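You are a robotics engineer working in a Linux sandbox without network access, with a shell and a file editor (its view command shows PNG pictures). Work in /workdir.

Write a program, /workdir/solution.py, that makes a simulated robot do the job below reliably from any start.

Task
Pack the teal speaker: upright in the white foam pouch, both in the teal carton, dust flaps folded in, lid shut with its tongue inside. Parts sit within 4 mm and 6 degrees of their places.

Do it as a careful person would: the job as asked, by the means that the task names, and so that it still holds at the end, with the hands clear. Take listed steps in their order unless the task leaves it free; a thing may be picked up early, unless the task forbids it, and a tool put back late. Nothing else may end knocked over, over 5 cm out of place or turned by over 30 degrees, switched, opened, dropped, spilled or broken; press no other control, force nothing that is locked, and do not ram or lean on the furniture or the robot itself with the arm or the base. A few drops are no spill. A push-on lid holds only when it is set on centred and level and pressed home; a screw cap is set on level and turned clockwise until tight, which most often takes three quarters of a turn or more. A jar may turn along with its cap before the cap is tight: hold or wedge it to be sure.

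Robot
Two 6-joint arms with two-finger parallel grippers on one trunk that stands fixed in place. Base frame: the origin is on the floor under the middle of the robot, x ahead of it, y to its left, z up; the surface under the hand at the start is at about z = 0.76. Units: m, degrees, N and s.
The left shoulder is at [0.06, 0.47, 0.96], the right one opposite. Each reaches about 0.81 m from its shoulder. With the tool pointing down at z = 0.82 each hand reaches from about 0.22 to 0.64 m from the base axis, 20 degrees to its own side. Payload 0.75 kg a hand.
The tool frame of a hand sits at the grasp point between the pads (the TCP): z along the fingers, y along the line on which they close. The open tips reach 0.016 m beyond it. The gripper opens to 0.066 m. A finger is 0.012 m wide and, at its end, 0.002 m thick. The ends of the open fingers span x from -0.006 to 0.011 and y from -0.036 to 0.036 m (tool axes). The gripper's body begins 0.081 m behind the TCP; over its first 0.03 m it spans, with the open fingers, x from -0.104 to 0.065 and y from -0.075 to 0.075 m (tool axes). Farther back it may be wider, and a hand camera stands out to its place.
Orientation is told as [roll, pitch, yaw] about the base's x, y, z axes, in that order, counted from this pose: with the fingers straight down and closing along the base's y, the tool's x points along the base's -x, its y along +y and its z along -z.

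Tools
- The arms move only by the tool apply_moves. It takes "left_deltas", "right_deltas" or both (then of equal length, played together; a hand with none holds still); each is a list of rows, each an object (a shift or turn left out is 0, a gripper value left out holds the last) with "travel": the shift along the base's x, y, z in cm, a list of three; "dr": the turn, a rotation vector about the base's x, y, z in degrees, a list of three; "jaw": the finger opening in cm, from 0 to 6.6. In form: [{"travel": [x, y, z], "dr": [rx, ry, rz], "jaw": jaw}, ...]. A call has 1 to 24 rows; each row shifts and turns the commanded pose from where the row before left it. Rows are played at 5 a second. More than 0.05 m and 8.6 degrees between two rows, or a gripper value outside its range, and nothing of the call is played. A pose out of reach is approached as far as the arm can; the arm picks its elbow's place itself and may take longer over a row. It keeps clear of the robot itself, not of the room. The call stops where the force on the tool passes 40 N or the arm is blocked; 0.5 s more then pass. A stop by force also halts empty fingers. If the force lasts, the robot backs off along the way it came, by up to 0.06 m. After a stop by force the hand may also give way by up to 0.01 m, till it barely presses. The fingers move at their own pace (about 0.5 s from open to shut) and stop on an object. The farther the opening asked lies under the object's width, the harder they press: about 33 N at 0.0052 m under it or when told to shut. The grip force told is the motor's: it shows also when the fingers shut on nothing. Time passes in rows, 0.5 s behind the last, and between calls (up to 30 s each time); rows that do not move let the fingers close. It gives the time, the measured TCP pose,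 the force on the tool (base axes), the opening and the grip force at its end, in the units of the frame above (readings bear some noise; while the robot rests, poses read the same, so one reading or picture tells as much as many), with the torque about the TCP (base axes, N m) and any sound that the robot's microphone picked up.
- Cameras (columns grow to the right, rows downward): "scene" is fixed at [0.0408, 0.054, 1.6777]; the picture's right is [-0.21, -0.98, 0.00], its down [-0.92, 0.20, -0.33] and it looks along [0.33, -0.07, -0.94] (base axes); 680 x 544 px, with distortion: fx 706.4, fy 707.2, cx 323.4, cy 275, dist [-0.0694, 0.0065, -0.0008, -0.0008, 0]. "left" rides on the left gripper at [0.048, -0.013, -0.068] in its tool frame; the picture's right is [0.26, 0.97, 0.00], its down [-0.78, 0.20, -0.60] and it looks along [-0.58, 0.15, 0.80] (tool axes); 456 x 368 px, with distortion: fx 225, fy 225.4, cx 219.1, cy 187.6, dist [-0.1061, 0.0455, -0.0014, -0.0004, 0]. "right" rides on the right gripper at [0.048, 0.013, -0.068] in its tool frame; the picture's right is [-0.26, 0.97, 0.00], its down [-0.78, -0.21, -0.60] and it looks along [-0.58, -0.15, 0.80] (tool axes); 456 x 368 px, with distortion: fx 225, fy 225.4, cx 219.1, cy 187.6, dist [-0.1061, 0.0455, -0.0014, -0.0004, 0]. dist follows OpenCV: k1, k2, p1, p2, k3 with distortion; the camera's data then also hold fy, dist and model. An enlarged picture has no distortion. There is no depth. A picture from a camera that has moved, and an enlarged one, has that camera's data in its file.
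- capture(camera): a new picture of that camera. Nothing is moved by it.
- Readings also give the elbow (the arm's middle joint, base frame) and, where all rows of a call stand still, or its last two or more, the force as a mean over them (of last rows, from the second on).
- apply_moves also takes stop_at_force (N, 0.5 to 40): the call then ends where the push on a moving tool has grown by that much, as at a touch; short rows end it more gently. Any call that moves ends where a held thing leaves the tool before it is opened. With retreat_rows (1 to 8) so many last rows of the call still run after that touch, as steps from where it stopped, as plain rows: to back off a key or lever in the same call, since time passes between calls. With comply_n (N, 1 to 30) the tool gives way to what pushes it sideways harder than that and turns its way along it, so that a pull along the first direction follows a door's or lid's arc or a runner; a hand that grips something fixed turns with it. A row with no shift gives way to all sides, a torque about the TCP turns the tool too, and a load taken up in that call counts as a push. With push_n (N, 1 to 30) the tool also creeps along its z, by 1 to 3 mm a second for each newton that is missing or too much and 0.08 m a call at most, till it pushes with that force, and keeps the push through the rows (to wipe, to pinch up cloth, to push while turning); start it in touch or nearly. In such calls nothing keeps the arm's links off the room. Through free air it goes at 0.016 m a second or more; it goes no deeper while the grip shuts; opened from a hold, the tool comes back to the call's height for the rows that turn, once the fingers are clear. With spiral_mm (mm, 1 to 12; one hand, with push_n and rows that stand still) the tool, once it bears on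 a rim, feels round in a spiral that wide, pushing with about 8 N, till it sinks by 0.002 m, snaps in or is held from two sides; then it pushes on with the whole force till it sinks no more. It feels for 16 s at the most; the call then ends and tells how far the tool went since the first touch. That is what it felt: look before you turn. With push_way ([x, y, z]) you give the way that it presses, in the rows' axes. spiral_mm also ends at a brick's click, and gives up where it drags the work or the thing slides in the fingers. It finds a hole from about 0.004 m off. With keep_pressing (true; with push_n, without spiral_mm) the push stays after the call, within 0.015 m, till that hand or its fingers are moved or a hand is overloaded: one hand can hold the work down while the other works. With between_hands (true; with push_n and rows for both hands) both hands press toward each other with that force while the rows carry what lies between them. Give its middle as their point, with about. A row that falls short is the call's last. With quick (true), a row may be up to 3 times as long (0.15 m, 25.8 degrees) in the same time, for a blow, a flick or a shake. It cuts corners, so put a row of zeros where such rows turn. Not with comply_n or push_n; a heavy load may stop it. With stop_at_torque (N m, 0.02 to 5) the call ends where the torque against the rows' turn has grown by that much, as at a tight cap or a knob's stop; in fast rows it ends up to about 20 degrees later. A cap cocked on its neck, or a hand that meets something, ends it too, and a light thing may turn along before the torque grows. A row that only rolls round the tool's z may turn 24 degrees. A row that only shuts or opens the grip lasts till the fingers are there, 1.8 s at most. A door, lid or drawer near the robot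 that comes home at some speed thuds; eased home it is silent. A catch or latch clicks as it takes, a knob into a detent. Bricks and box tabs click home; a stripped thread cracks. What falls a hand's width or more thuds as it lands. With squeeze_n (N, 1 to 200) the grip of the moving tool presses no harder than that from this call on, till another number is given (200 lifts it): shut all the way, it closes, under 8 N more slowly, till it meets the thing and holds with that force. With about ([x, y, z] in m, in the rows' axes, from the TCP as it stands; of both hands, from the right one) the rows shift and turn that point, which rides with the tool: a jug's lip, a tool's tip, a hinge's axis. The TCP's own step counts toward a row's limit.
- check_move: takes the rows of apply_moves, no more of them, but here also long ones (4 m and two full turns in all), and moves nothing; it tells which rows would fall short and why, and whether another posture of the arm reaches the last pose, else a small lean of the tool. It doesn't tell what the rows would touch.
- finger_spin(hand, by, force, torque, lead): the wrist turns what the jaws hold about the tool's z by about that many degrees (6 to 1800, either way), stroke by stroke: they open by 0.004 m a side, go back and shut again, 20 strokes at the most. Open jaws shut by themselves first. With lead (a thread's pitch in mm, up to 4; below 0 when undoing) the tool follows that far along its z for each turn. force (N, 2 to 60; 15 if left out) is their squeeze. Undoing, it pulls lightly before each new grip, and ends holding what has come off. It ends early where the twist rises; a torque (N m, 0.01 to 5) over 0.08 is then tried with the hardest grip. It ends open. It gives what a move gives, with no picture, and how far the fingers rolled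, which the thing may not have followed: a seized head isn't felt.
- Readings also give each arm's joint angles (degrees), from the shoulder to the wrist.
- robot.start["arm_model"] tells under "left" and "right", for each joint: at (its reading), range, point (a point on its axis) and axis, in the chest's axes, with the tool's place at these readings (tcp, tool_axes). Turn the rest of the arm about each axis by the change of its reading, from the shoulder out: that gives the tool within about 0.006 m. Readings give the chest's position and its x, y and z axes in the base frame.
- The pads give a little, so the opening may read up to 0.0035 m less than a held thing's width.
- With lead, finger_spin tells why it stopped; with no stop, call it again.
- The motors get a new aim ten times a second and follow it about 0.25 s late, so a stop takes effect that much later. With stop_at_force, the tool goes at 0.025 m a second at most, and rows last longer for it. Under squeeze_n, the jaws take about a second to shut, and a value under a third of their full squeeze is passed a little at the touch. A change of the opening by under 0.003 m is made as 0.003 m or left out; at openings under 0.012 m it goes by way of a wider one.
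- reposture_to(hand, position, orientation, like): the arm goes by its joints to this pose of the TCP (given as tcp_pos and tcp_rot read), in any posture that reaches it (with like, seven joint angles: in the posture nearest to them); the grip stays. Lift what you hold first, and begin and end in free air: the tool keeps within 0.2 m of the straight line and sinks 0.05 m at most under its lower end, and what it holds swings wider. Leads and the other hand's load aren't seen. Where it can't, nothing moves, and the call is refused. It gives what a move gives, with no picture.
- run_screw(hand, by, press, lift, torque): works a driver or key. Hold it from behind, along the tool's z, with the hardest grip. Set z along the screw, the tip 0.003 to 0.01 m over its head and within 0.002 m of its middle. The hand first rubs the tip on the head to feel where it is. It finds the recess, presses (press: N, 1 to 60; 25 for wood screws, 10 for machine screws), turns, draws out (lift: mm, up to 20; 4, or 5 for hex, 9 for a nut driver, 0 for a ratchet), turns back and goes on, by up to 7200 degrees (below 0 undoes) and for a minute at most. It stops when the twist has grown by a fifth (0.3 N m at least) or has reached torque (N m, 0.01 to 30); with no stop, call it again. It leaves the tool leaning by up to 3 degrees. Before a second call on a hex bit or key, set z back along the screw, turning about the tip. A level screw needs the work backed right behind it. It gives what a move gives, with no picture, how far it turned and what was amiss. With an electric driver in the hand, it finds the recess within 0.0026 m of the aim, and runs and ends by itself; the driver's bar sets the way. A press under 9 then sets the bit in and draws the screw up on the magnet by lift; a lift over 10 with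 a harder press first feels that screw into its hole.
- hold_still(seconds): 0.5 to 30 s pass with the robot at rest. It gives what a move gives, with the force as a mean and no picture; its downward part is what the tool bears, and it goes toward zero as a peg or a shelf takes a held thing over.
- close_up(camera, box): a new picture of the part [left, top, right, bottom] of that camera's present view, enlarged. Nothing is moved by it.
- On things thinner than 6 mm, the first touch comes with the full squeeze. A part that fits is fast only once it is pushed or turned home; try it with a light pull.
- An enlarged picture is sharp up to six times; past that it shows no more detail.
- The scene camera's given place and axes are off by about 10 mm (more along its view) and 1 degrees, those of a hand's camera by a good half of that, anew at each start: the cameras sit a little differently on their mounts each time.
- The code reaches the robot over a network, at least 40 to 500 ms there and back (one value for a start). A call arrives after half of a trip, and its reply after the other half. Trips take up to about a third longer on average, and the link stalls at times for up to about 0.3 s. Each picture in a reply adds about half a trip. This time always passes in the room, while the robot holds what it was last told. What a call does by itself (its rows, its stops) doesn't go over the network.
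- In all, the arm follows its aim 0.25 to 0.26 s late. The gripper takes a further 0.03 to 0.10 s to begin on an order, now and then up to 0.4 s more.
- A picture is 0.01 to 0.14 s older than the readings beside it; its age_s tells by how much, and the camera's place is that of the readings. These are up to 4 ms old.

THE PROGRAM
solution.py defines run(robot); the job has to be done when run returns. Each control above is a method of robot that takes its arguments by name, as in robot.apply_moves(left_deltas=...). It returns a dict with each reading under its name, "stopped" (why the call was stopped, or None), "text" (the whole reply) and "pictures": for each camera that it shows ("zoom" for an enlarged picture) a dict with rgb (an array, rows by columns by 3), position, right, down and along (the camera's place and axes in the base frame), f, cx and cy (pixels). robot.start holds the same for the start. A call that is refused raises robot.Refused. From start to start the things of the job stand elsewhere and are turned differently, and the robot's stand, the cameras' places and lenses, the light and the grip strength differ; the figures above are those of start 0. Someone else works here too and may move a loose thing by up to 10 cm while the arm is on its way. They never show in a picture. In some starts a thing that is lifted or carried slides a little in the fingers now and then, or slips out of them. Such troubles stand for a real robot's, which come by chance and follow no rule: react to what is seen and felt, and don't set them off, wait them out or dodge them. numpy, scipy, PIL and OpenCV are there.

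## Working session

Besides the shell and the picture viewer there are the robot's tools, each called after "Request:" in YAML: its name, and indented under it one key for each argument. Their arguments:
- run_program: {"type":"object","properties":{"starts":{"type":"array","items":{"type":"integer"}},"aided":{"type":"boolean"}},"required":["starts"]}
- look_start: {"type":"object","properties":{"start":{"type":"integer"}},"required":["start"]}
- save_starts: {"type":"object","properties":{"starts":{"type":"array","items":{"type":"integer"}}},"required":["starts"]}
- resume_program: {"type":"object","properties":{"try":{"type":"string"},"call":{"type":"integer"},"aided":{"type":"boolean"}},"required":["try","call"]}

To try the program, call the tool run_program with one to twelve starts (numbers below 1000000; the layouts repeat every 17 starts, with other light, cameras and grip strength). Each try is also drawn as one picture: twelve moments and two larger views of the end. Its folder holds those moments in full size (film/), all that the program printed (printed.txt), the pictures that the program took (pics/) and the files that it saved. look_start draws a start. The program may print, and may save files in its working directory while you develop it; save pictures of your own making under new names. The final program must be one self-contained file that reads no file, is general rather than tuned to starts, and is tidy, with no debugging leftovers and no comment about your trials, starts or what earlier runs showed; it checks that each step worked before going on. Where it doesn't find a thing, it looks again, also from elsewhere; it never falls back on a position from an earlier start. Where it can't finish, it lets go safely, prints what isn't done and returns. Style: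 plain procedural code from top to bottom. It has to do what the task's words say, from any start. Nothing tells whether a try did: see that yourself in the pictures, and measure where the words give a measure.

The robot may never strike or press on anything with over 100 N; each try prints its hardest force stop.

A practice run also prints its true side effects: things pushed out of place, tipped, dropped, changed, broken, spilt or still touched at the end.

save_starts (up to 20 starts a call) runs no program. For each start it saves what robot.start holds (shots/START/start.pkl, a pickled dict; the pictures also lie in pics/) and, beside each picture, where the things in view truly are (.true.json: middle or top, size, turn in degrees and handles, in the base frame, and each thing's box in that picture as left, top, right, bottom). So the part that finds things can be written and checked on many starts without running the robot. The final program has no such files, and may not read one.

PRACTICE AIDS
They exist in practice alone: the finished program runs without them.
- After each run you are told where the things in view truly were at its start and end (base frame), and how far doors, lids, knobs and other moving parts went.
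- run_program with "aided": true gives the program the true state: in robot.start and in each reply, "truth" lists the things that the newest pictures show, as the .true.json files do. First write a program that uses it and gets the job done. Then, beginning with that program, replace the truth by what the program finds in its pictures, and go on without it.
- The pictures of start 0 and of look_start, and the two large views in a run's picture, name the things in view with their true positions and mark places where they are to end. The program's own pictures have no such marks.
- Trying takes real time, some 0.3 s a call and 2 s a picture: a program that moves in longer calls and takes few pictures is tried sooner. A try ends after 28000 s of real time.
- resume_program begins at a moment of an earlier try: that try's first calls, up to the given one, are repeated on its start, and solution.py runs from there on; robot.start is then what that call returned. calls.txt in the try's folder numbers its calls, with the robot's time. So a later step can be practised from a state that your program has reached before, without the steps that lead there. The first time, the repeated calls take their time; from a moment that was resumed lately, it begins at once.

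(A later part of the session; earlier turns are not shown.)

```bash
cd /workdir; cat src/d_arm.py src/e_look.py
```

```text
# ---------------------------------------------------------------- arms
# The joints' readings are off by constant angles ('offset'), and the camera sits off its
# given place ('mount'). Both are found from pictures. 'hand' poses are true ones.

DOWN = np.diag([-1.0, 1.0, -1.0])
TOOL_AXES = ry(-np.pi / 2) @ DOWN
PLAY = np.array([0.30, 0.80, 0.42, 0.09, 0.12, 0.26]) * DEG    # half the friction's dead band
LOWEST = np.array([-170, -100, 26, -170, 15, -171]) * DEG
HIGHEST = np.array([170, 66, 165, 170, 122, 171]) * DEG
EASY_ELBOW = 45 * DEG                                           # a straighter arm is unsteady
OVER_ALL = 0.21                                                 # a height over all things


def forward(arm, q):
    upper, fore, tool, crank = arm['links']
    R = rz(q[0]) @ ry(q[1] + q[2] - np.pi / 2)
    wrist = arm['shoulder'] + (rz(q[0]) @ ry(q[1] + crank))[:, 2] * upper + R[:, 0] * fore
    R = R @ rx(q[3]) @ ry(q[4]) @ rx(q[5]) @ TOOL_AXES
    return frame(R, wrist + tool * R[:, 2])


def inverse(arm, T):
    """The joint angles for a tool pose; out of reach, the arm comes out stretched."""
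    upper, fore, tool, crank = arm['links']
    w = T[:3, 3] - tool * T[:3, 2] - arm['shoulder']
    d = min(norm(w), upper + fore - 1e-6)
    waist = np.arctan2(w[1], w[0])
    lift = np.arctan2(norm(w[:2]), w[2]) - np.arccos((upper**2 + d * d - fore**2) / (2 * upper * d)) - crank
    elbow = np.arccos((d * d - upper**2 - fore**2) / (2 * upper * fore)) + crank
    M = (rz(waist) @ ry(lift + elbow - np.pi / 2)).T @ T[:3, :3] @ TOOL_AXES.T
    return np.array([waist, lift, elbow, np.arctan2(M[1, 0], -M[2, 0]), np.arccos(np.clip(M[0, 0], -1, 1)),
                     np.arctan2(M[0, 1], M[0, 2])])


def tool_read(reply, side):
    R = Rotation.from_euler('xyz', reply[side + '_tcp_rot'], degrees=True).as_matrix()
    return frame(R @ DOWN, reply[side + '_tcp_pos'])


def new_arm(robot, side):
    model, chest = robot.start['arm_model'][side], np.array(robot.start['chest position'])
    shoulder, elbow, wrist = (np.array(model['point'][i]) for i in (1, 3, 5))
    crank = np.arctan2(norm((elbow - shoulder)[:2]) * np.sign((elbow - shoulder)[:2] @ (wrist - shoulder)[:2]),
                       (elbow - shoulder)[2]) - model['at'][1] * DEG
    tool, lens = tool_read(robot.start, side), robot.start['pictures'][side]
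    given = inv(tool) @ camera_of(lens)
    arm = dict(robot=robot, side=side, shoulder=np.round(chest + shoulder, 3), lens=lens,
               links=(norm(elbow - shoulder), norm(wrist - elbow), norm(model['tcp'] - wrist), crank),
               given=given, mount=given, offset=np.zeros(6), trim=np.eye(4), views=[], ready=False, held=None,
               aim=tool, sag=np.zeros(6), gap=robot.start[side + '_grip_width'])
    arm['q'] = inverse(arm, tool)
    return arm


def hand(arm, q=None):
    return forward(arm, (arm['q'] if q is None else q) + arm['offset']) @ arm['trim']


def joints_for(arm, H):
    return inverse(arm, H @ inv(arm['trim'])) - arm['offset']


def reaches(arm, H, spare=0):
    q = joints_for(arm, H)
    return bool((q > LOWEST + spare).all() and (q < HIGHEST - spare).all())


def drive(arm, path, jaw=None, touching=False, rest=0, **options):
    """Play a path of joint angles, then so many rows of rest.

    The command leads each moving joint by its friction, and by the sag that earlier moves showed.
    """
    side, start = arm['side'], arm['q']
    rows, aim, expected, way = [], arm['aim'], start, np.zeros(6)
    for q in path:
        gone = q - expected
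        way = np.sign(gone) * ((np.abs(gone) > 0.05 * DEG) | (gone * way > 0))
        last, aim, expected = aim, forward(arm, q + arm['sag'] + way * PLAY), expected + np.abs(way) * gone
        step = to_six(inv(last) @ aim)
        count = int(max(norm(step[:3]) / 0.048, norm(step[3:]) / (8.4 * DEG))) + 1
        travel, spin = last[:3, :3] @ step[:3] * 100 / count, last[:3, :3] @ step[3:] / DEG / count
        rows += [dict(travel=travel.tolist(), dr=spin.tolist()) for _ in range(count)]
    rows += [{} for _ in range(rest if rows else max(rest, 1))]
    if jaw is not None:
        rows[0]['jaw'] = jaw * 100
    for first in range(0, len(rows), 24):
        reply = arm['robot'].apply_moves(**{side + '_deltas': rows[first:first + 24]}, **options)
        if reply['stopped']:
            break
    tool = tool_read(reply, side)
    arm.update(q=inverse(arm, tool), gap=reply[side + '_grip_width'], aim=tool if reply['stopped'] else aim)
    if reply['stopped']:
        raise Trouble('the %s arm was stopped: %s' % (side, reply['stopped']))
    if not touching:
        trust = np.interp(np.abs(expected - start).max(), [2 * DEG, 20 * DEG], [0.5, 0.9])
        arm['sag'] = np.clip(arm['sag'] + trust * (expected - arm['q']), -3 * DEG, 3 * DEG)
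    return reply


def eased(count):
    """Shares of a way that begin and end gently."""
    speed = np.minimum(1, np.minimum(np.arange(1, count + 3), np.arange(count + 2, 0, -1)) / 3)
    return np.cumsum(speed) / speed.sum()


def line_to(arm, H, step, start=None):
    """Joint angles along a straight line to the pose H, with the wrist kept within its range."""
    qa = arm['q'] if start is None else joints_for(arm, start)
    qb = joints_for(arm, H)
    A, B = hand(arm, np.r_[qa[:5], 0]), hand(arm, np.r_[qb[:5], 0])
    length = max(norm(B[:3, 3] - A[:3, 3]) / step, np.abs(qb - qa).max() / (250 * DEG * step))
    path = []
    for u in eased(int(length) + 1) if length > 0.05 else ():
        spin = (1 - u) * qa[5] + u * qb[5]
        q = joints_for(arm, blend(A, B, u))
        path.append(np.r_[q[:5], spin + q[5]])
    return path


def move(arm, poses, step=0.03, **options):
    """Go in straight lines through some poses."""
    path = []
    for start, H in zip([None, *poses], poses):
        path += line_to(arm, H, step, start)
    return drive(arm, path, **options)


def settle(arm, H, point, within=0.0008, below=0.005):
    """Correct by the readings till that point of the hand is in its place.

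    Small misses are left to the wrist, whose joints have the least friction.
    """
    for _ in range(6):
        now = hand(arm)
        miss, twist = apply(H, point) - apply(now, point), yaw_of(H @ inv(now))
        wrist = apply(now, [0, 0, -arm['links'][2]])
        lever = apply(now, point) - wrist
        swing = turn(np.cross(lever, miss * [1, 1, 0]) / (lever @ lever) - twist * unit(lever))
        goal = frame(swing, wrist) @ frame(p=-wrist) @ now
        if not -0.002 < miss[2] < below or tilt_of(H @ inv(goal)) > 1.2 * DEG:
            goal = shift(z=-np.clip(miss[2], 0, below) * (miss[2] < below)) @ H
        elif norm(miss[:2]) < within and abs(twist) < 0.5 * DEG:
            break
        drive(arm, [joints_for(arm, goal)], rest=1)


def set_jaw(arm, gap, **options):
    return drive(arm, [], jaw=gap, touching=True, rest=2, **options)


def leaned(arm, H, point, most, elbow=LOWEST[2]):
    """The pose leaned about a point of the hand till the elbow is bent that far, or None."""
    pivot = apply(H, point)
    axis = unit(np.cross(pivot - arm['shoulder'], [0, 0, 1]))
    for lean in np.linspace(0, most, int(most / (1.5 * DEG)) + 2):
        pose = frame(turn(lean * axis), pivot) @ frame(p=-pivot) @ H
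        if joints_for(arm, pose)[2] > elbow:
            return pose if reaches(arm, pose) else None
    return None


def within_reach(arm, H, point, most):
    """The pose, leaned by a share of the allowed angle for a steady arm, or by all of it for reach."""
    for share, elbow in ((0.5, EASY_ELBOW), (0.7, 35 * DEG), (1, LOWEST[2])):
        pose = leaned(arm, H, point, share * most, elbow)
        if pose is not None:
            return pose
    raise Trouble('the %s arm does not reach its work' % arm['side'])


def lowest_point(arm):
    """The foot of what the hand holds, or else its fingertips."""
    return arm['hold'][:3, 3] if arm['held'] else TIP


def lifted(arm, H, height):
    """The pose raised till its lowest point is that high over the bench."""
    point = lowest_point(arm)
    H = shift(z=max(0, TABLE + height - apply(H, point)[2])) @ H
    pose = leaned(arm, H, point, 40 * DEG, 32 * DEG)
    return H if pose is None else pose


def drawn_back(arm, distance):
    """The hand's pose drawn back along its fingers."""
    return lifted(arm, hand(arm) @ shift(z=-distance), 0)


def park(arm):
    """Take the hand out of the way and out of the scene camera's view of the work."""
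    H = frame(DOWN, [0.30, 0.50 * np.sign(arm['shoulder'][1]), 1.05])
    if norm(hand(arm)[:3, 3] - H[:3, 3]) > 0.03:
        low = apply(hand(arm), lowest_point(arm))[2] < TABLE + OVER_ALL - 0.02
        back = drawn_back(arm, 0.06 * (low and not arm['held']))
        move(arm, [back, lifted(arm, back, OVER_ALL), H], step=0.025 if arm['held'] else 0.045)


# ---------------------------------------------------------------- finding the things

FREE = [0.03] * 3 + [0.1] * 3                        # how far a fit may shift and turn a pose
STANDING = [0.03, 0.03, 0.0005, 0.002, 0.002, 0.1]
FORM_SPREAD = {'speaker': [], 'pouch': [1e-4], 'carton': [0.05] * 4}


def new_things():
    things = {name: dict(name=name, pose=None, touches=0, contents=[]) for name in BUILD}
    for name, thing in things.items():
        reshape(thing, FIRST_FORM[name])
    return things


def reshape(thing, form):
    """Give a thing its form, its mesh and points along its edges to keep clear of."""
    mesh = BUILD[thing['name']](form)
    ends = mesh['V'][mesh['E'][:, :2]]
    points = np.concatenate([ends[:, 0] + u * (ends[:, 1] - ends[:, 0]) for u in np.linspace(0, 1, 12)])
    points = points[np.unique(np.round(points / 0.008), axis=0, return_index=True)[1]]
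    thing.update(form=np.array(form), mesh=mesh, points=points)


def meshes_of(things, view, but=()):
    """The meshes of the things with a known place, as seen from a camera at that pose."""
    return [moved(thing['mesh'], inv(view) @ thing['pose']) for thing in things.values()
            if thing['pose'] is not None and thing['name'] not in but]


def find_on_bench(pic, view, thing):
    """Search a picture of the bench for a thing; returns its pose or None."""
    name, mesh, top = thing['name'], thing['mesh'], HEIGHT[thing['name']]
    white, teal = channels(pic)[..., 0] > 0.3, channels(pic)[..., 1] > 0.3
    share = cv2.blur(np.float32(teal if name == 'speaker' else white | teal), (25, 25))
    shifts, found = grid(0.04, 0.004), []
    yaws = np.arange(0, 180 if name == 'pouch' else 360, 6) * DEG
    if name == 'carton' and thing['form'][LID] < 120 * DEG:
        yaws = np.arange(-72, 73, 6) * DEG
    for x, y in itertools.product(np.arange(0.25, 0.66, 0.08), np.arange(-0.32, 0.33, 0.08)):
        T = inv(view) @ shift(x, y, TABLE)
        uv = pixels(pic, apply(T, shifts + [0, 0, top]))
        likely = (sample(share, uv[None])[0] > 0.3) & in_view(pic, uv)
        if likely.any():
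            found.append(search(pic, mesh, T, shifts[likely], yaws))
    fits = [fit(pic, BUILD[name], T, thing['form'], (), [0.03] * 5 + [0.2] + FORM_SPREAD[name])
            for _, T in sorted(found, key=lambda entry: -entry[0])[:8]]
    T, _, quality = max(fits, key=lambda entry: entry[2], default=(None, None, 0))
    if quality < 0.74 or tilt_of(view @ T) > 10 * DEG:
        return None
    ray = apply(view @ T, [0, 0, top]) - view[:3, 3]
    place = view[:3, 3] + ray * (TABLE + top - view[2, 3]) / ray[2]
    return frame(rz(yaw_of(view @ T)), place - [0, 0, top])


def find_by_hand(arms, thing):
    """Search the bench for a thing from several places with the hands' cameras."""
    for arm, aside in itertools.product(arms, (0.18, 0.03)):
        R = ry(5 * DEG) @ DOWN
        H = leaned(arm, frame(R, [0.30, aside * np.sign(arm['shoulder'][1]), TABLE + 0.30]), TIP, 30 * DEG)
        if H is not None and not arm['held']:
            move(arm, [H], step=0.045, jaw=WIDE)
            pic = arm['robot'].capture(camera=arm['side'])['pictures'][arm['side']]
            pose = find_on_bench(pic, hand(arm) @ arm['mount'], thing)
            park(arm)
            if pose is not None:
                return pose
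    raise Trouble('the %s is not in sight' % thing['name'])


def work_area(pic, things):
    """The corners of the patch of bench from its near edge to the farthest of the things."""
    feet = np.concatenate([apply(thing['pose'], rounded(*HALF_SIZE[name], 0, 0))
                           for name, thing in things.items() if thing['pose'] is not None])
    low, high = feet.min(0)[:2], feet.max(0)[:2]
    x, y = np.meshgrid(low[0] - np.arange(-0.02, 0.2, 0.002), np.arange(low[1] - 0.05, high[1] + 0.05, 0.004))
    points = apply(inv(camera_of(pic)), np.stack([x, y, np.full_like(x, TABLE)], -1))
    red = sample(cv2.GaussianBlur(np.float32(pic['rgb'][..., 0]), (0, 0), 0.8), pixels(pic, points))
    other = np.abs(np.log((red + 10) / (np.quantile(red[:, :10], 0.3) + 10))) > 0.45
    edges = x[0, np.c_[other[:, :-1], np.ones(len(x))].argmax(1)][~other[:, :8].any(1)]
    low[0] = min(low[0], np.median(edges) + 0.025) if len(edges) > 10 else low[0]
    return np.array([low - [0, 0.02], high + [0, 0.02]])


def find_fingers(arm):
    """Find where the camera sits on the hand from the outline of the open fingers."""
    form, T = np.array([arm['gap']]), inv(arm['given'])
    pic = arm['robot'].close_up(camera=arm['side'], box=[0, 0, *arm['lens']['rgb'].shape[1::-1]])['pictures']['zoom']

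    def near_tips(edges):
        return edges['P'][:, 2] > -0.025

    edges = outline(fingers_mesh(form), T, step=0.002)
    edges = pick_rows(edges, near_tips(edges))
    smooth = cv2.GaussianBlur(channels(pic)[..., 2], (0, 0), 1.2)
    slopes = np.stack([cv2.Sobel(smooth, cv2.CV_32F, 1, 0), cv2.Sobel(smooth, cv2.CV_32F, 0, 1)], -1) / 4
    shifts = grid(0.018, 0.001, axes=3)
    scores = []
    for some in np.array_split(shifts, 20):
        slope = sample(slopes, pixels(pic, apply(T, edges['P'])[None] + some[:, None]))
        across = np.abs((slope * on_screen(pic, T, edges)[1]).sum(-1))
        scores.append(np.minimum(across * (across / (norm(slope, axis=-1) + 1e-6)) ** 4, 0.06).mean(1))
    T = frame(p=shifts[np.concatenate(scores).argmax()]) @ T
    T, _, quality = fit(pic, fingers_mesh, T, form, (), [0.01] * 3 + [0.006] * 3 + [1e-6], 0.0015, near_tips)
    return inv(T), quality


def calibrate(arm):
    """Find the joints' offsets: things stand upright on the bench and stay put between views."""
    def misses(x):
        trim, out, last = from_six(x[6:]), [x / np.repeat([1.5 * DEG, 0.001, 0.5 * DEG], [6, 3, 3])], {}
        for key, q, seen in arm['views']:
            T = forward(arm, q + x[:6]) @ trim @ arm['mount'] @ seen
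            noise = 0.6 * DEG if key[0] == 'carton' else 0.3 * DEG
            out += [T[:2, 2] / noise, [(T[2, 3] - TABLE - HEIGHT[key[0]]) / 0.003]]
            if key in last:
                out.append(to_six(inv(last[key]) @ T)[[0, 1, 2, 5]] / [0.0005, 0.0005, 0.001, 0.2 * DEG])
            last[key] = T
        return np.concatenate(out)

    x = np.r_[arm['offset'], to_six(arm['trim'])]
    for scale in (8, 1.5):
        x = least_squares(misses, x, loss='cauchy', f_scale=scale, x_scale=0.01, max_nfev=15).x
    arm['offset'], arm['trim'] = x[:6], from_six(x[6:])


def hand_picture(arm, points):
    """An enlarged picture from the hand's camera round some points in the base frame."""
    if arm['held']:
        points = np.r_[points, apply(hand(arm) @ arm['hold'], padded(arm['held']['mesh'], 0.008))]
    pic = enlarge(arm['robot'], arm['side'], arm['lens'], apply(inv(hand(arm) @ arm['mount']), points))
    if pic is None:
        raise Trouble('the %s hand does not see its work' % arm['side'])
    arm['q'] = inverse(arm, camera_of(pic) @ inv(arm['given']))
    return pic, hand(arm) @ arm['mount']


def in_hand(arm):
    """The meshes of the fingers and of what they hold, in the camera's frame."""
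    meshes = [fingers_mesh([arm['gap']])]
    if arm['held']:
        meshes.append(moved(arm['held']['mesh'], arm['hold']))
    return [moved(mesh, inv(arm['mount'])) for mesh in meshes]


def has_lost_load(arm):
    return arm['held'] is not None and arm['held']['name'] != 'carton' and arm['gap'] < 0.03


def measure_hold(arm, things, pic):
    """See how the load sits in the fingers; the empty pouch gives too much to be measured."""
    thing = arm['held']
    if has_lost_load(arm):
        raise Trouble('the %s is not in the fingers' % thing['name'])
    if thing['name'] == 'speaker' or thing['name'] == 'pouch' and thing['contents']:
        others = in_hand(arm)[:1] + meshes_of(things, hand(arm) @ arm['mount'])
        spread = [0.01] * 3 + [0.05] * 3 + [0.03] * len(thing['form'])
        for slide in (0, 0.008):
            start = inv(arm['mount']) @ arm['hold'] @ shift(z=-slide)
            T, form, quality = fit(pic, BUILD[thing['name']], start, thing['form'], others, spread, 0.006)
            if quality > 0.6:
                arm['hold'] = arm['mount'] @ T
                return reshape(thing, form)
        raise Trouble('the %s has moved in the fingers' % thing['name'])


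def look(arm, things, name, doubt=0.015, spread=STANDING, needed=True):
    """Measure a standing thing with the hand's camera; doubt is how far off it may be.

    Returns the picture and the thing's pose in the camera's frame.
    """
    thing, top = things[name], HEIGHT[name]
    for doubt in (doubt, 0.07) if needed else (doubt,):
        pic, view = hand_picture(arm, apply(thing['pose'], padded(thing['mesh'], doubt)))
        if arm['held']:
            measure_hold(arm, things, pic)
        others, form = in_hand(arm) + meshes_of(things, view, but=[name]), thing['form']
        yaws = np.linspace(-1, 1, 7) * min(300 * doubt, 15) * DEG
        T = search(pic, thing['mesh'], inv(view) @ thing['pose'], grid(doubt, 0.002), yaws, others)[1]
        if name == 'carton' and needed and not arm['held']:
            form = search_folds(pic, T, form, others + [moved(mesh, T) for mesh in thing['contents']])
        T, form, quality = fit(pic, BUILD[name], T, form, others, spread + FORM_SPREAD[name], min(doubt, 0.008))
        if quality > 0.62 and tilt_of(view @ T) < 10 * DEG:
            break
    else:
        if needed:
            raise Trouble('the %s is not where it was seen before' % name)
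        return pic, None
    if spread is FREE and quality > 0.8 and len(arm['views']) < 14:
        arm['views'].append(((name, thing['touches']), arm['q'], T @ shift(z=top)))
        calibrate(arm)
    thing['pose'] = levelled(hand(arm) @ arm['mount'] @ T, top)
    reshape(thing, form)
    return pic, T


def bearing(arm, point):
    return np.arctan2(point[1] - arm['shoulder'][1], point[0] - arm['shoulder'][0])


def viewpoint(arm, thing, yaw, distance, lean=0):
    """A pose from which the hand's camera sees a thing's top past the fingertips, or None."""
    target = apply(thing['pose'], [0, 0, HEIGHT[thing['name']]])
    sight = distance * unit(np.array([-0.25, 0, 1])) + arm['mount'][:3, 3]
    sight += np.array([-0.03, 0, 0.04]) * (thing['name'] == 'carton')
    for lean in np.arange(lean, 50 * DEG, 3 * DEG):
        R = turn(-lean * rz(bearing(arm, target))[:, 1]) @ rz(yaw) @ DOWN
        H = frame(R, target - R @ sight)
        H = shift(z=max(0, TABLE + OVER_ALL + 0.03 * np.sin(lean) - apply(H, TIP)[2])) @ H
        if reaches(arm, H, spare=8 * DEG):
            return H
    return None


def view_from_above(arm, things, name, yaw=None, doubt=0.02):
    """Move the empty hand over a thing, turned to about that yaw, and look at it."""
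    thing = things[name]
    yaw = yaw_of(hand(arm) @ frame(DOWN)) if yaw is None else yaw
    for yaw in (yaw, bearing(arm, thing['pose'][:3, 3])):
        H = viewpoint(arm, thing, yaw, 0.19)
        if H is not None:
            move(arm, [lifted(arm, hand(arm), OVER_ALL), H], step=0.04, jaw=WIDE, squeeze_n=200)
            whole = name == 'pouch' or name == 'carton' and thing['form'][:3].min() > 120 * DEG
            return look(arm, things, name, doubt, FREE if whole else STANDING)
    raise Trouble('the %s arm cannot look at the %s' % (arm['side'], name))


def get_ready(arm, things, name):
    """Calibrate an arm by looking at a thing from several sides."""
    mounts = []
    for swing, distance, lean in ((0, 0.23, 8), (-80, 0.19, 0), (-20, 0.27, 28), (80, 0.19, 0), (20, 0.18, 0)):
        yaw = bearing(arm, things[name]['pose'][:3, 3]) + swing * DEG
        H = viewpoint(arm, things[name], yaw, distance, lean * DEG)
        if H is None:
            continue
        if not mounts:
            mounts.append(find_fingers(arm))
        move(arm, [H], step=0.04)
        if len(mounts) < 3:
            mounts.append(find_fingers(arm))
            arm['mount'] = max(mounts, key=lambda entry: entry[1])[0]
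        look(arm, things, name, 0.025 if arm['views'] else 0.06, FREE)
    arm['ready'] = True
```

```bash
cd /workdir; cat src/f_plan.py src/g_carry.py
```

```text
# ---------------------------------------------------------------- planning

GRIP_DEPTH = {'speaker': 0.017, 'pouch': 0.013, 'carton': 0.014}
GRIP_LINE = {'speaker': -0.0008, 'pouch': 0, 'carton': 0.0343}     # the carton is held by its front wall
HAND_BOXES = np.array([[(-0.006, -0.041, 0.004), (0.011, 0.041, 0.016)],        # fingers
                       [(-0.013, -0.050, -0.014), (0.014, 0.050, 0.004)],
                       [(-0.023, -0.062, -0.039), (0.019, 0.062, -0.014)],
                       [(-0.030, -0.075, -0.081), (0.026, 0.075, -0.039)],
                       [(0.020, -0.035, -0.100), (0.085, 0.035, -0.052)],       # camera
                       [(-0.104, -0.075, -0.200), (0.085, 0.075, -0.081)]])     # body


def obstacles(things, but=()):
    points = [apply(thing['pose'], thing['points']) for thing in things.values()
              if thing['pose'] is not None and thing['name'] not in but]
    return np.concatenate(points + [[(0, 0, 0)]])


def room(points, T, boxes):
    """The least distance from some points to boxes that stand at the pose T."""
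    P = apply(inv(T), points)[:, None]
    return norm(np.maximum(np.maximum(boxes[:, 0] - P, P - boxes[:, 1]), 0), axis=2).min()


def box_of(thing):
    return np.array([[thing['mesh']['V'].min(0), thing['mesh']['V'].max(0)]])


def room_for(arm, points, H):
    """The room round a hand at the pose H and round what it holds."""
    load = room(points, H @ arm['hold'], box_of(arm['held'])) if arm['held'] else np.inf
    return min(load, room(points, H, HAND_BOXES))


def pose_cost(arm, points, H, point, most):
    """How awkward a working pose is; infinite where it is out of reach or too tight."""
    near = norm(H[:2, 3] - arm['shoulder'][:2]) < 0.7
    pose = leaned(arm, H, point, most, LOWEST[2] + 3 * DEG) if near else None
    gap = -1 if pose is None else room(points, pose, HAND_BOXES)
    if gap < 0.004 or not reaches(arm, pose, 3 * DEG):
        return np.inf
    q = joints_for(arm, pose)
    return (tilt_of(pose @ inv(H)) / DEG + max(0, 0.02 - gap) / 0.004
            + (max(0, EASY_ELBOW - q[2]) / (7 * DEG)) ** 2 + (q[5] / (120 * DEG)) ** 2)


def grips(arms, things, name):
    """The ways to hold a thing across its width, as (cost, arm, the thing's pose in the hand)."""
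    thing = things[name]
    if thing['pose'] is None:
        return [(0, arm, arm['hold']) for arm in arms if arm['held'] is thing]
    points, found = obstacles(things, but=[name]), []
    middle = [0, GRIP_LINE[name], HEIGHT[name] - GRIP_DEPTH[name]]
    pitches = np.array([0, -10, 10] if name == 'carton' else [0, -10, 10, -20, 20]) * DEG
    for arm, flip, pitch in itertools.product(arms, FLIPS, pitches):
        grip = frame(flip[:3, :3] @ ry(pitch) @ DOWN, middle) @ frame(p=-TIP)
        cost = pose_cost(arm, points, thing['pose'] @ grip, TIP, 5 * DEG) + abs(pitch) / (9 * DEG)
        found += [(cost, arm, inv(grip))] if cost < np.inf else []
    return found


def best_way(options, points, places, heights):
    """The cheapest of some grips to bring a thing down at one of some places, as (cost, arm, hold, place)."""
    best = (np.inf, None, None, None)
    for (cost, arm, hold), place in itertools.product(options, places):
        for height, most, weight in zip(heights, (6 * DEG, 1.5 * DEG), (0.4, 1)):
            if cost < best[0]:
                cost += weight * pose_cost(arm, points, place @ shift(z=height) @ inv(hold), hold[:3, 3], most)
        if cost < best[0]:
            best = (cost, arm, hold, place)
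    return best


def way_into(arms, things, name, container):
    rim, places = HEIGHT[container], [things[container]['pose'] @ flip for flip in FLIPS]
    return best_way(grips(arms, things, name), obstacles(things, but=[name, container]), places,
                    (rim + 0.006, rim + GRIP_DEPTH[name] - HEIGHT[name]))


def transfers(things):
    return [pair for pair in (('speaker', 'pouch'), ('pouch', 'carton')) if pair[0] in things]


def hitch(arms, things):
    """How awkward the transfers that remain are; one that no arm can make counts heavily."""
    return sum(min(way_into(arms, things, *pair)[0], limit) for pair, limit in zip(transfers(things), (60, 16)))


def free_places(arms, things, area, name):
    """Free places for a thing on the bench, those that both arms reach well first."""
    points, found = obstacles(things, but=[name]) * [1, 1, 0] + [0, 0, TABLE], []
    for yaw in np.arange(0, 360 if name == 'carton' else 180, 30) * DEG:
        half = np.abs(rz(yaw)[:2, :2]) @ HALF_SIZE[name]
        for x, y in itertools.product(*map(np.arange, area[0] + half, area[1] - half, (0.02, 0.02))):
            place = frame(rz(yaw), [x, y, TABLE])
            gap = room(points, place, box_of(things[name]))
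            far = max(norm((place[:3, 3] - arm['shoulder'])[:2]) for arm in arms)
            if gap > 0.02:
                found.append((max(far, 0.52) + max(0, 0.055 - gap), place))
    return [place for _, place in sorted(found, key=lambda entry: entry[0])]


def way_aside(arms, things, area, name):
    """The best place to set a thing down for what follows, as (cost, arm, hold, place)."""
    options, points = grips(arms, things, name), obstacles(things, but=[name])
    best, tried = (np.inf, None, None, None), 0
    for place in free_places(arms, things, area, name) if options else ():
        places = [place] if name == 'carton' else [place @ flip for flip in FLIPS]
        cost, arm, hold, place = best_way(options, points, places, (0.02, 0))
        if cost < np.inf:
            cost = cost / 2 + hitch(arms, dict(things, **{name: dict(things[name], pose=place)}))
            best, tried = min(best, (cost, arm, hold, place), key=lambda entry: entry[0]), tried + 1
        if tried > (20 if best[0] < 8 else 120):
            break
    return best


def next_move(arms, things, area):
    """What to carry next, as (name, arm, hold, goal); the goal is a container's name or a place."""
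    name, container = transfers(things)[0]
    held, moves = [arm['held']['name'] for arm in arms if arm['held']], []
    if held in ([], [name]):
        cost, arm, hold, _ = way_into(arms, things, name, container)
        if arm and (held or cost < 8):
            return name, arm, hold, container
        moves += [(hitch(arms, things), name, arm, hold, container)] if arm else []
    for other in held or [other for other in ('pouch', 'speaker', 'carton') if other in things]:
        if not moves or min(move[0] for move in moves) > 14:
            cost, arm, hold, place = way_aside(arms, things, area, other)
            moves += [(cost + 4 + 3 * things[other]['touches'] ** 0.5, other, arm, hold, place)] if arm else []
    if not moves:
        raise Trouble('no arm can bring the %s to the %s' % (name, container))
    return min(moves, key=lambda entry: entry[0])[1:]


# ---------------------------------------------------------------- picking and placing

CARRY_HEIGHTS = (0.11, 0.135, 0.16, 0.19)
SEAT = 0.004                                                         # the height of a container's floor
OPENING = {'speaker': WIDE, 'pouch': WIDE, 'carton': 0.026}
RELEASE = {'speaker': 0.057, 'pouch': WIDE, 'carton': 0.020}


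def travel(arm, things, H, heights, **options):
    """Go to the pose H at the lowest of some heights that clears the things."""
    points = obstacles(things)
    for height in heights:
        via = [lifted(arm, hand(arm), height), lifted(arm, H, height)]
        if all(room_for(arm, points, hand(arm, q)) > 0.01 for q in line_to(arm, via[1], 0.015, via[0])):
            break
    move(arm, [*via, H], step=0.025 if arm['held'] else 0.035, **options)


def lower(arm, above, H, point):
    """Go down from one pose to another; if something is in the way, come back and return False."""
    now, sag = hand(arm), arm['sag']
    goal = frame((now @ inv(above))[:3, :3], apply(H, point)) @ frame(p=-apply(H, point)) @ H
    for _ in range(2):
        move(arm, [goal], step=0.012)
        if apply(hand(arm), point)[2] < apply(H, point)[2] + 0.006:
            return True
    arm['sag'] = sag
    move(arm, [now])
    return False


def pick(arm, things, name, hold):
    """Take a thing so that it has the pose 'hold' in the hand."""
    thing, entry = things[name], GRIP_DEPTH[name] + 0.006

    def over(rise, lean):
        return within_reach(arm, shift(z=rise) @ thing['pose'] @ inv(hold), TIP, lean * DEG)

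    view_from_above(arm, things, name, yaw_of(thing['pose'] @ inv(hold) @ frame(DOWN)), doubt=0.03)
    move(arm, [over(entry + 0.015, 16)], jaw=OPENING[name])
    for _ in range(3):
        look(arm, things, name, doubt=0.008, needed=name != 'carton')
        above = over(entry, 10)
        move(arm, [above], step=0.015)
        settle(arm, above, TIP, within=0.0007 if name == 'pouch' else 0.002)
        if lower(arm, above, over(0, 8), TIP):
            break
    else:
        raise Trouble('the fingers do not get round the %s' % name)
    settle(arm, over(0, 8), TIP, within=0.0015 if name == 'pouch' else 0.003, below=0.003)
    set_jaw(arm, 0, squeeze_n=3 if name == 'pouch' and not thing['contents'] else 25)
    arm.update(held=thing, hold=inv(hand(arm)) @ thing['pose'])
    thing.update(pose=None, touches=thing['touches'] + 1)
    if name == 'pouch' and thing['contents']:
        reshape(thing, [0.92])
    move(arm, [lifted(arm, hand(arm), 0.02)], step=0.012)
    if has_lost_load(arm):
        raise Trouble('the %s is not in the fingers' % name)


def let_go(arm):
    """Ease the grip, open the fingers a little and rise; returns the load's last pose."""
    thing, pose = arm['held'], hand(arm) @ arm['hold']
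    if thing['name'] != 'carton':
        set_jaw(arm, 0, squeeze_n=3)
        reshape(thing, FIRST_FORM[thing['name']])
    set_jaw(arm, RELEASE[thing['name']])
    arm['held'] = None
    move(arm, [lifted(arm, hand(arm), apply(hand(arm), TIP)[2] - TABLE + 0.04)], step=0.015)
    return pose


def load_at(arm, pose, lean):
    return within_reach(arm, pose @ inv(arm['hold']), arm['hold'][:3, 3], lean * DEG)


def set_down(arm, things, place):
    """Stand the load on the bench."""
    thing = arm['held']
    travel(arm, things, load_at(arm, shift(z=0.02) @ place, 10), (0.02, *CARRY_HEIGHTS))
    measure_hold(arm, things, hand_picture(arm, np.zeros((0, 3)))[0])
    move(arm, [load_at(arm, shift(z=-0.001) @ place, 3)], step=0.008, touching=True)
    pose = let_go(arm)
    thing['pose'] = frame(rz(yaw_of(pose)), [*pose[:2, 3], TABLE])
    view_from_above(arm, things, thing['name'])


def side_view(arm, things, container, H):
    """The pose beside H from which the camera best fixes a container's place, past the load."""
    thing, points, found = things[container], obstacles(things), []
    for aside, back, height in itertools.product((-0.115, -0.085, 0.085, 0.115), (-0.005, 0.025), (0.11, 0.15, 0.19)):
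        V = lifted(arm, frame(p=H[:3, :2] @ [back, aside] * [1, 1, 0]) @ H, height)
        if reaches(arm, V) and room_for(arm, points, V) > 0.012:
            T = inv(V @ arm['mount']) @ thing['pose']
            edges = outline(thing['mesh'], T, in_hand(arm), step=0.005)
            seen = is_strong(edges) & in_view(arm['lens'], pixels(arm['lens'], apply(T, edges['P'])), 12)
            rows = np.c_[edges['N'][:, :2], np.cross(edges['P'], edges['N'])[:, 2] / 0.03][seen]
            firmness = np.linalg.eigvalsh(rows.T @ rows)[0]
            found.append((np.sqrt(abs(firmness)) - tilt_of(V @ inv(H)) / (15 * DEG) - 8 * height, V))
    if not found:
        raise Trouble('there is no view of the %s' % container)
    return max(found, key=lambda entry: entry[0])[1]


def put_into(arm, things, container):
    """Lower the load into a container till the fingertips are at the rim, and let it go."""
    thing, target, rim = arm['held'], things[container], HEIGHT[container]
    place = way_into([arm], things, thing['name'], container)[3]
    if place is None:
        raise Trouble('the %s arm does not reach the %s' % (arm['side'], container))
    flip = inv(target['pose']) @ place

    def at(height, lean):
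        return load_at(arm, target['pose'] @ flip @ shift(z=height), lean)

    def deepest():
        tips = apply(inv(arm['hold']), TIP + [(-0.005, 0, 0), (0.005, 0, 0)])
        return at(rim + 0.004 - tips[:, 2].min(), 3)

    travel(arm, things, side_view(arm, things, container, at(rim + 0.018, 15)), CARRY_HEIGHTS)
    look(arm, things, container, doubt=0.025)
    travel(arm, things, at(rim + 0.018, 15), CARRY_HEIGHTS)
    for _ in range(3):
        look(arm, things, container, doubt=0.004, needed=False)
        foot, above = arm['hold'][:3, 3], at(rim + 0.008, 8)
        move(arm, [above])
        settle(arm, above, foot, within=0.0012)
        if lower(arm, above, at(rim - 0.012, 6), foot):
            break
    else:
        raise Trouble('the %s does not enter the %s' % (thing['name'], container))
    target['touches'] += 1
    if not lower(arm, at(rim - 0.012, 6), shift(z=0.004) @ deepest(), foot):
        raise Trouble('the %s sticks in the %s' % (thing['name'], container))
    look(arm, things, container, doubt=0.004, needed=False)
    settle(arm, deepest(), arm['hold'][:3, 3], within=0.001)
    let_go(arm)
    thing['pose'] = target['pose'] @ flip @ shift(z=SEAT)
    check_seat(arm, things, thing['name'], container)


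def check_seat(arm, things, name, container):
    """See that a thing sits in its container; from then on it counts as a part of it."""
    thing, target = things[name], things[container]
    seat = inv(target['pose']) @ thing['pose']
    thing['pose'] = None
    pic, T = view_from_above(arm, things, container)
    others = [*in_hand(arm), moved(target['mesh'], T)]
    U, _, quality = fit(pic, BUILD[name], T @ seat, thing['form'], others, STANDING + FORM_SPREAD[name], 0.004,
                        lambda edges: (edges['high'] >= TEAL) & (edges['P'][:, 2] > HEIGHT[name] - 0.01))
    if quality < 0.5:
        raise Trouble('the %s is not seen in the %s' % (name, container))
    seat = inv(T) @ U
    target['contents'] += [moved(mesh, seat) for mesh in (thing['mesh'], *thing['contents'])]
    target['seat'] = seat
    del things[name]
```

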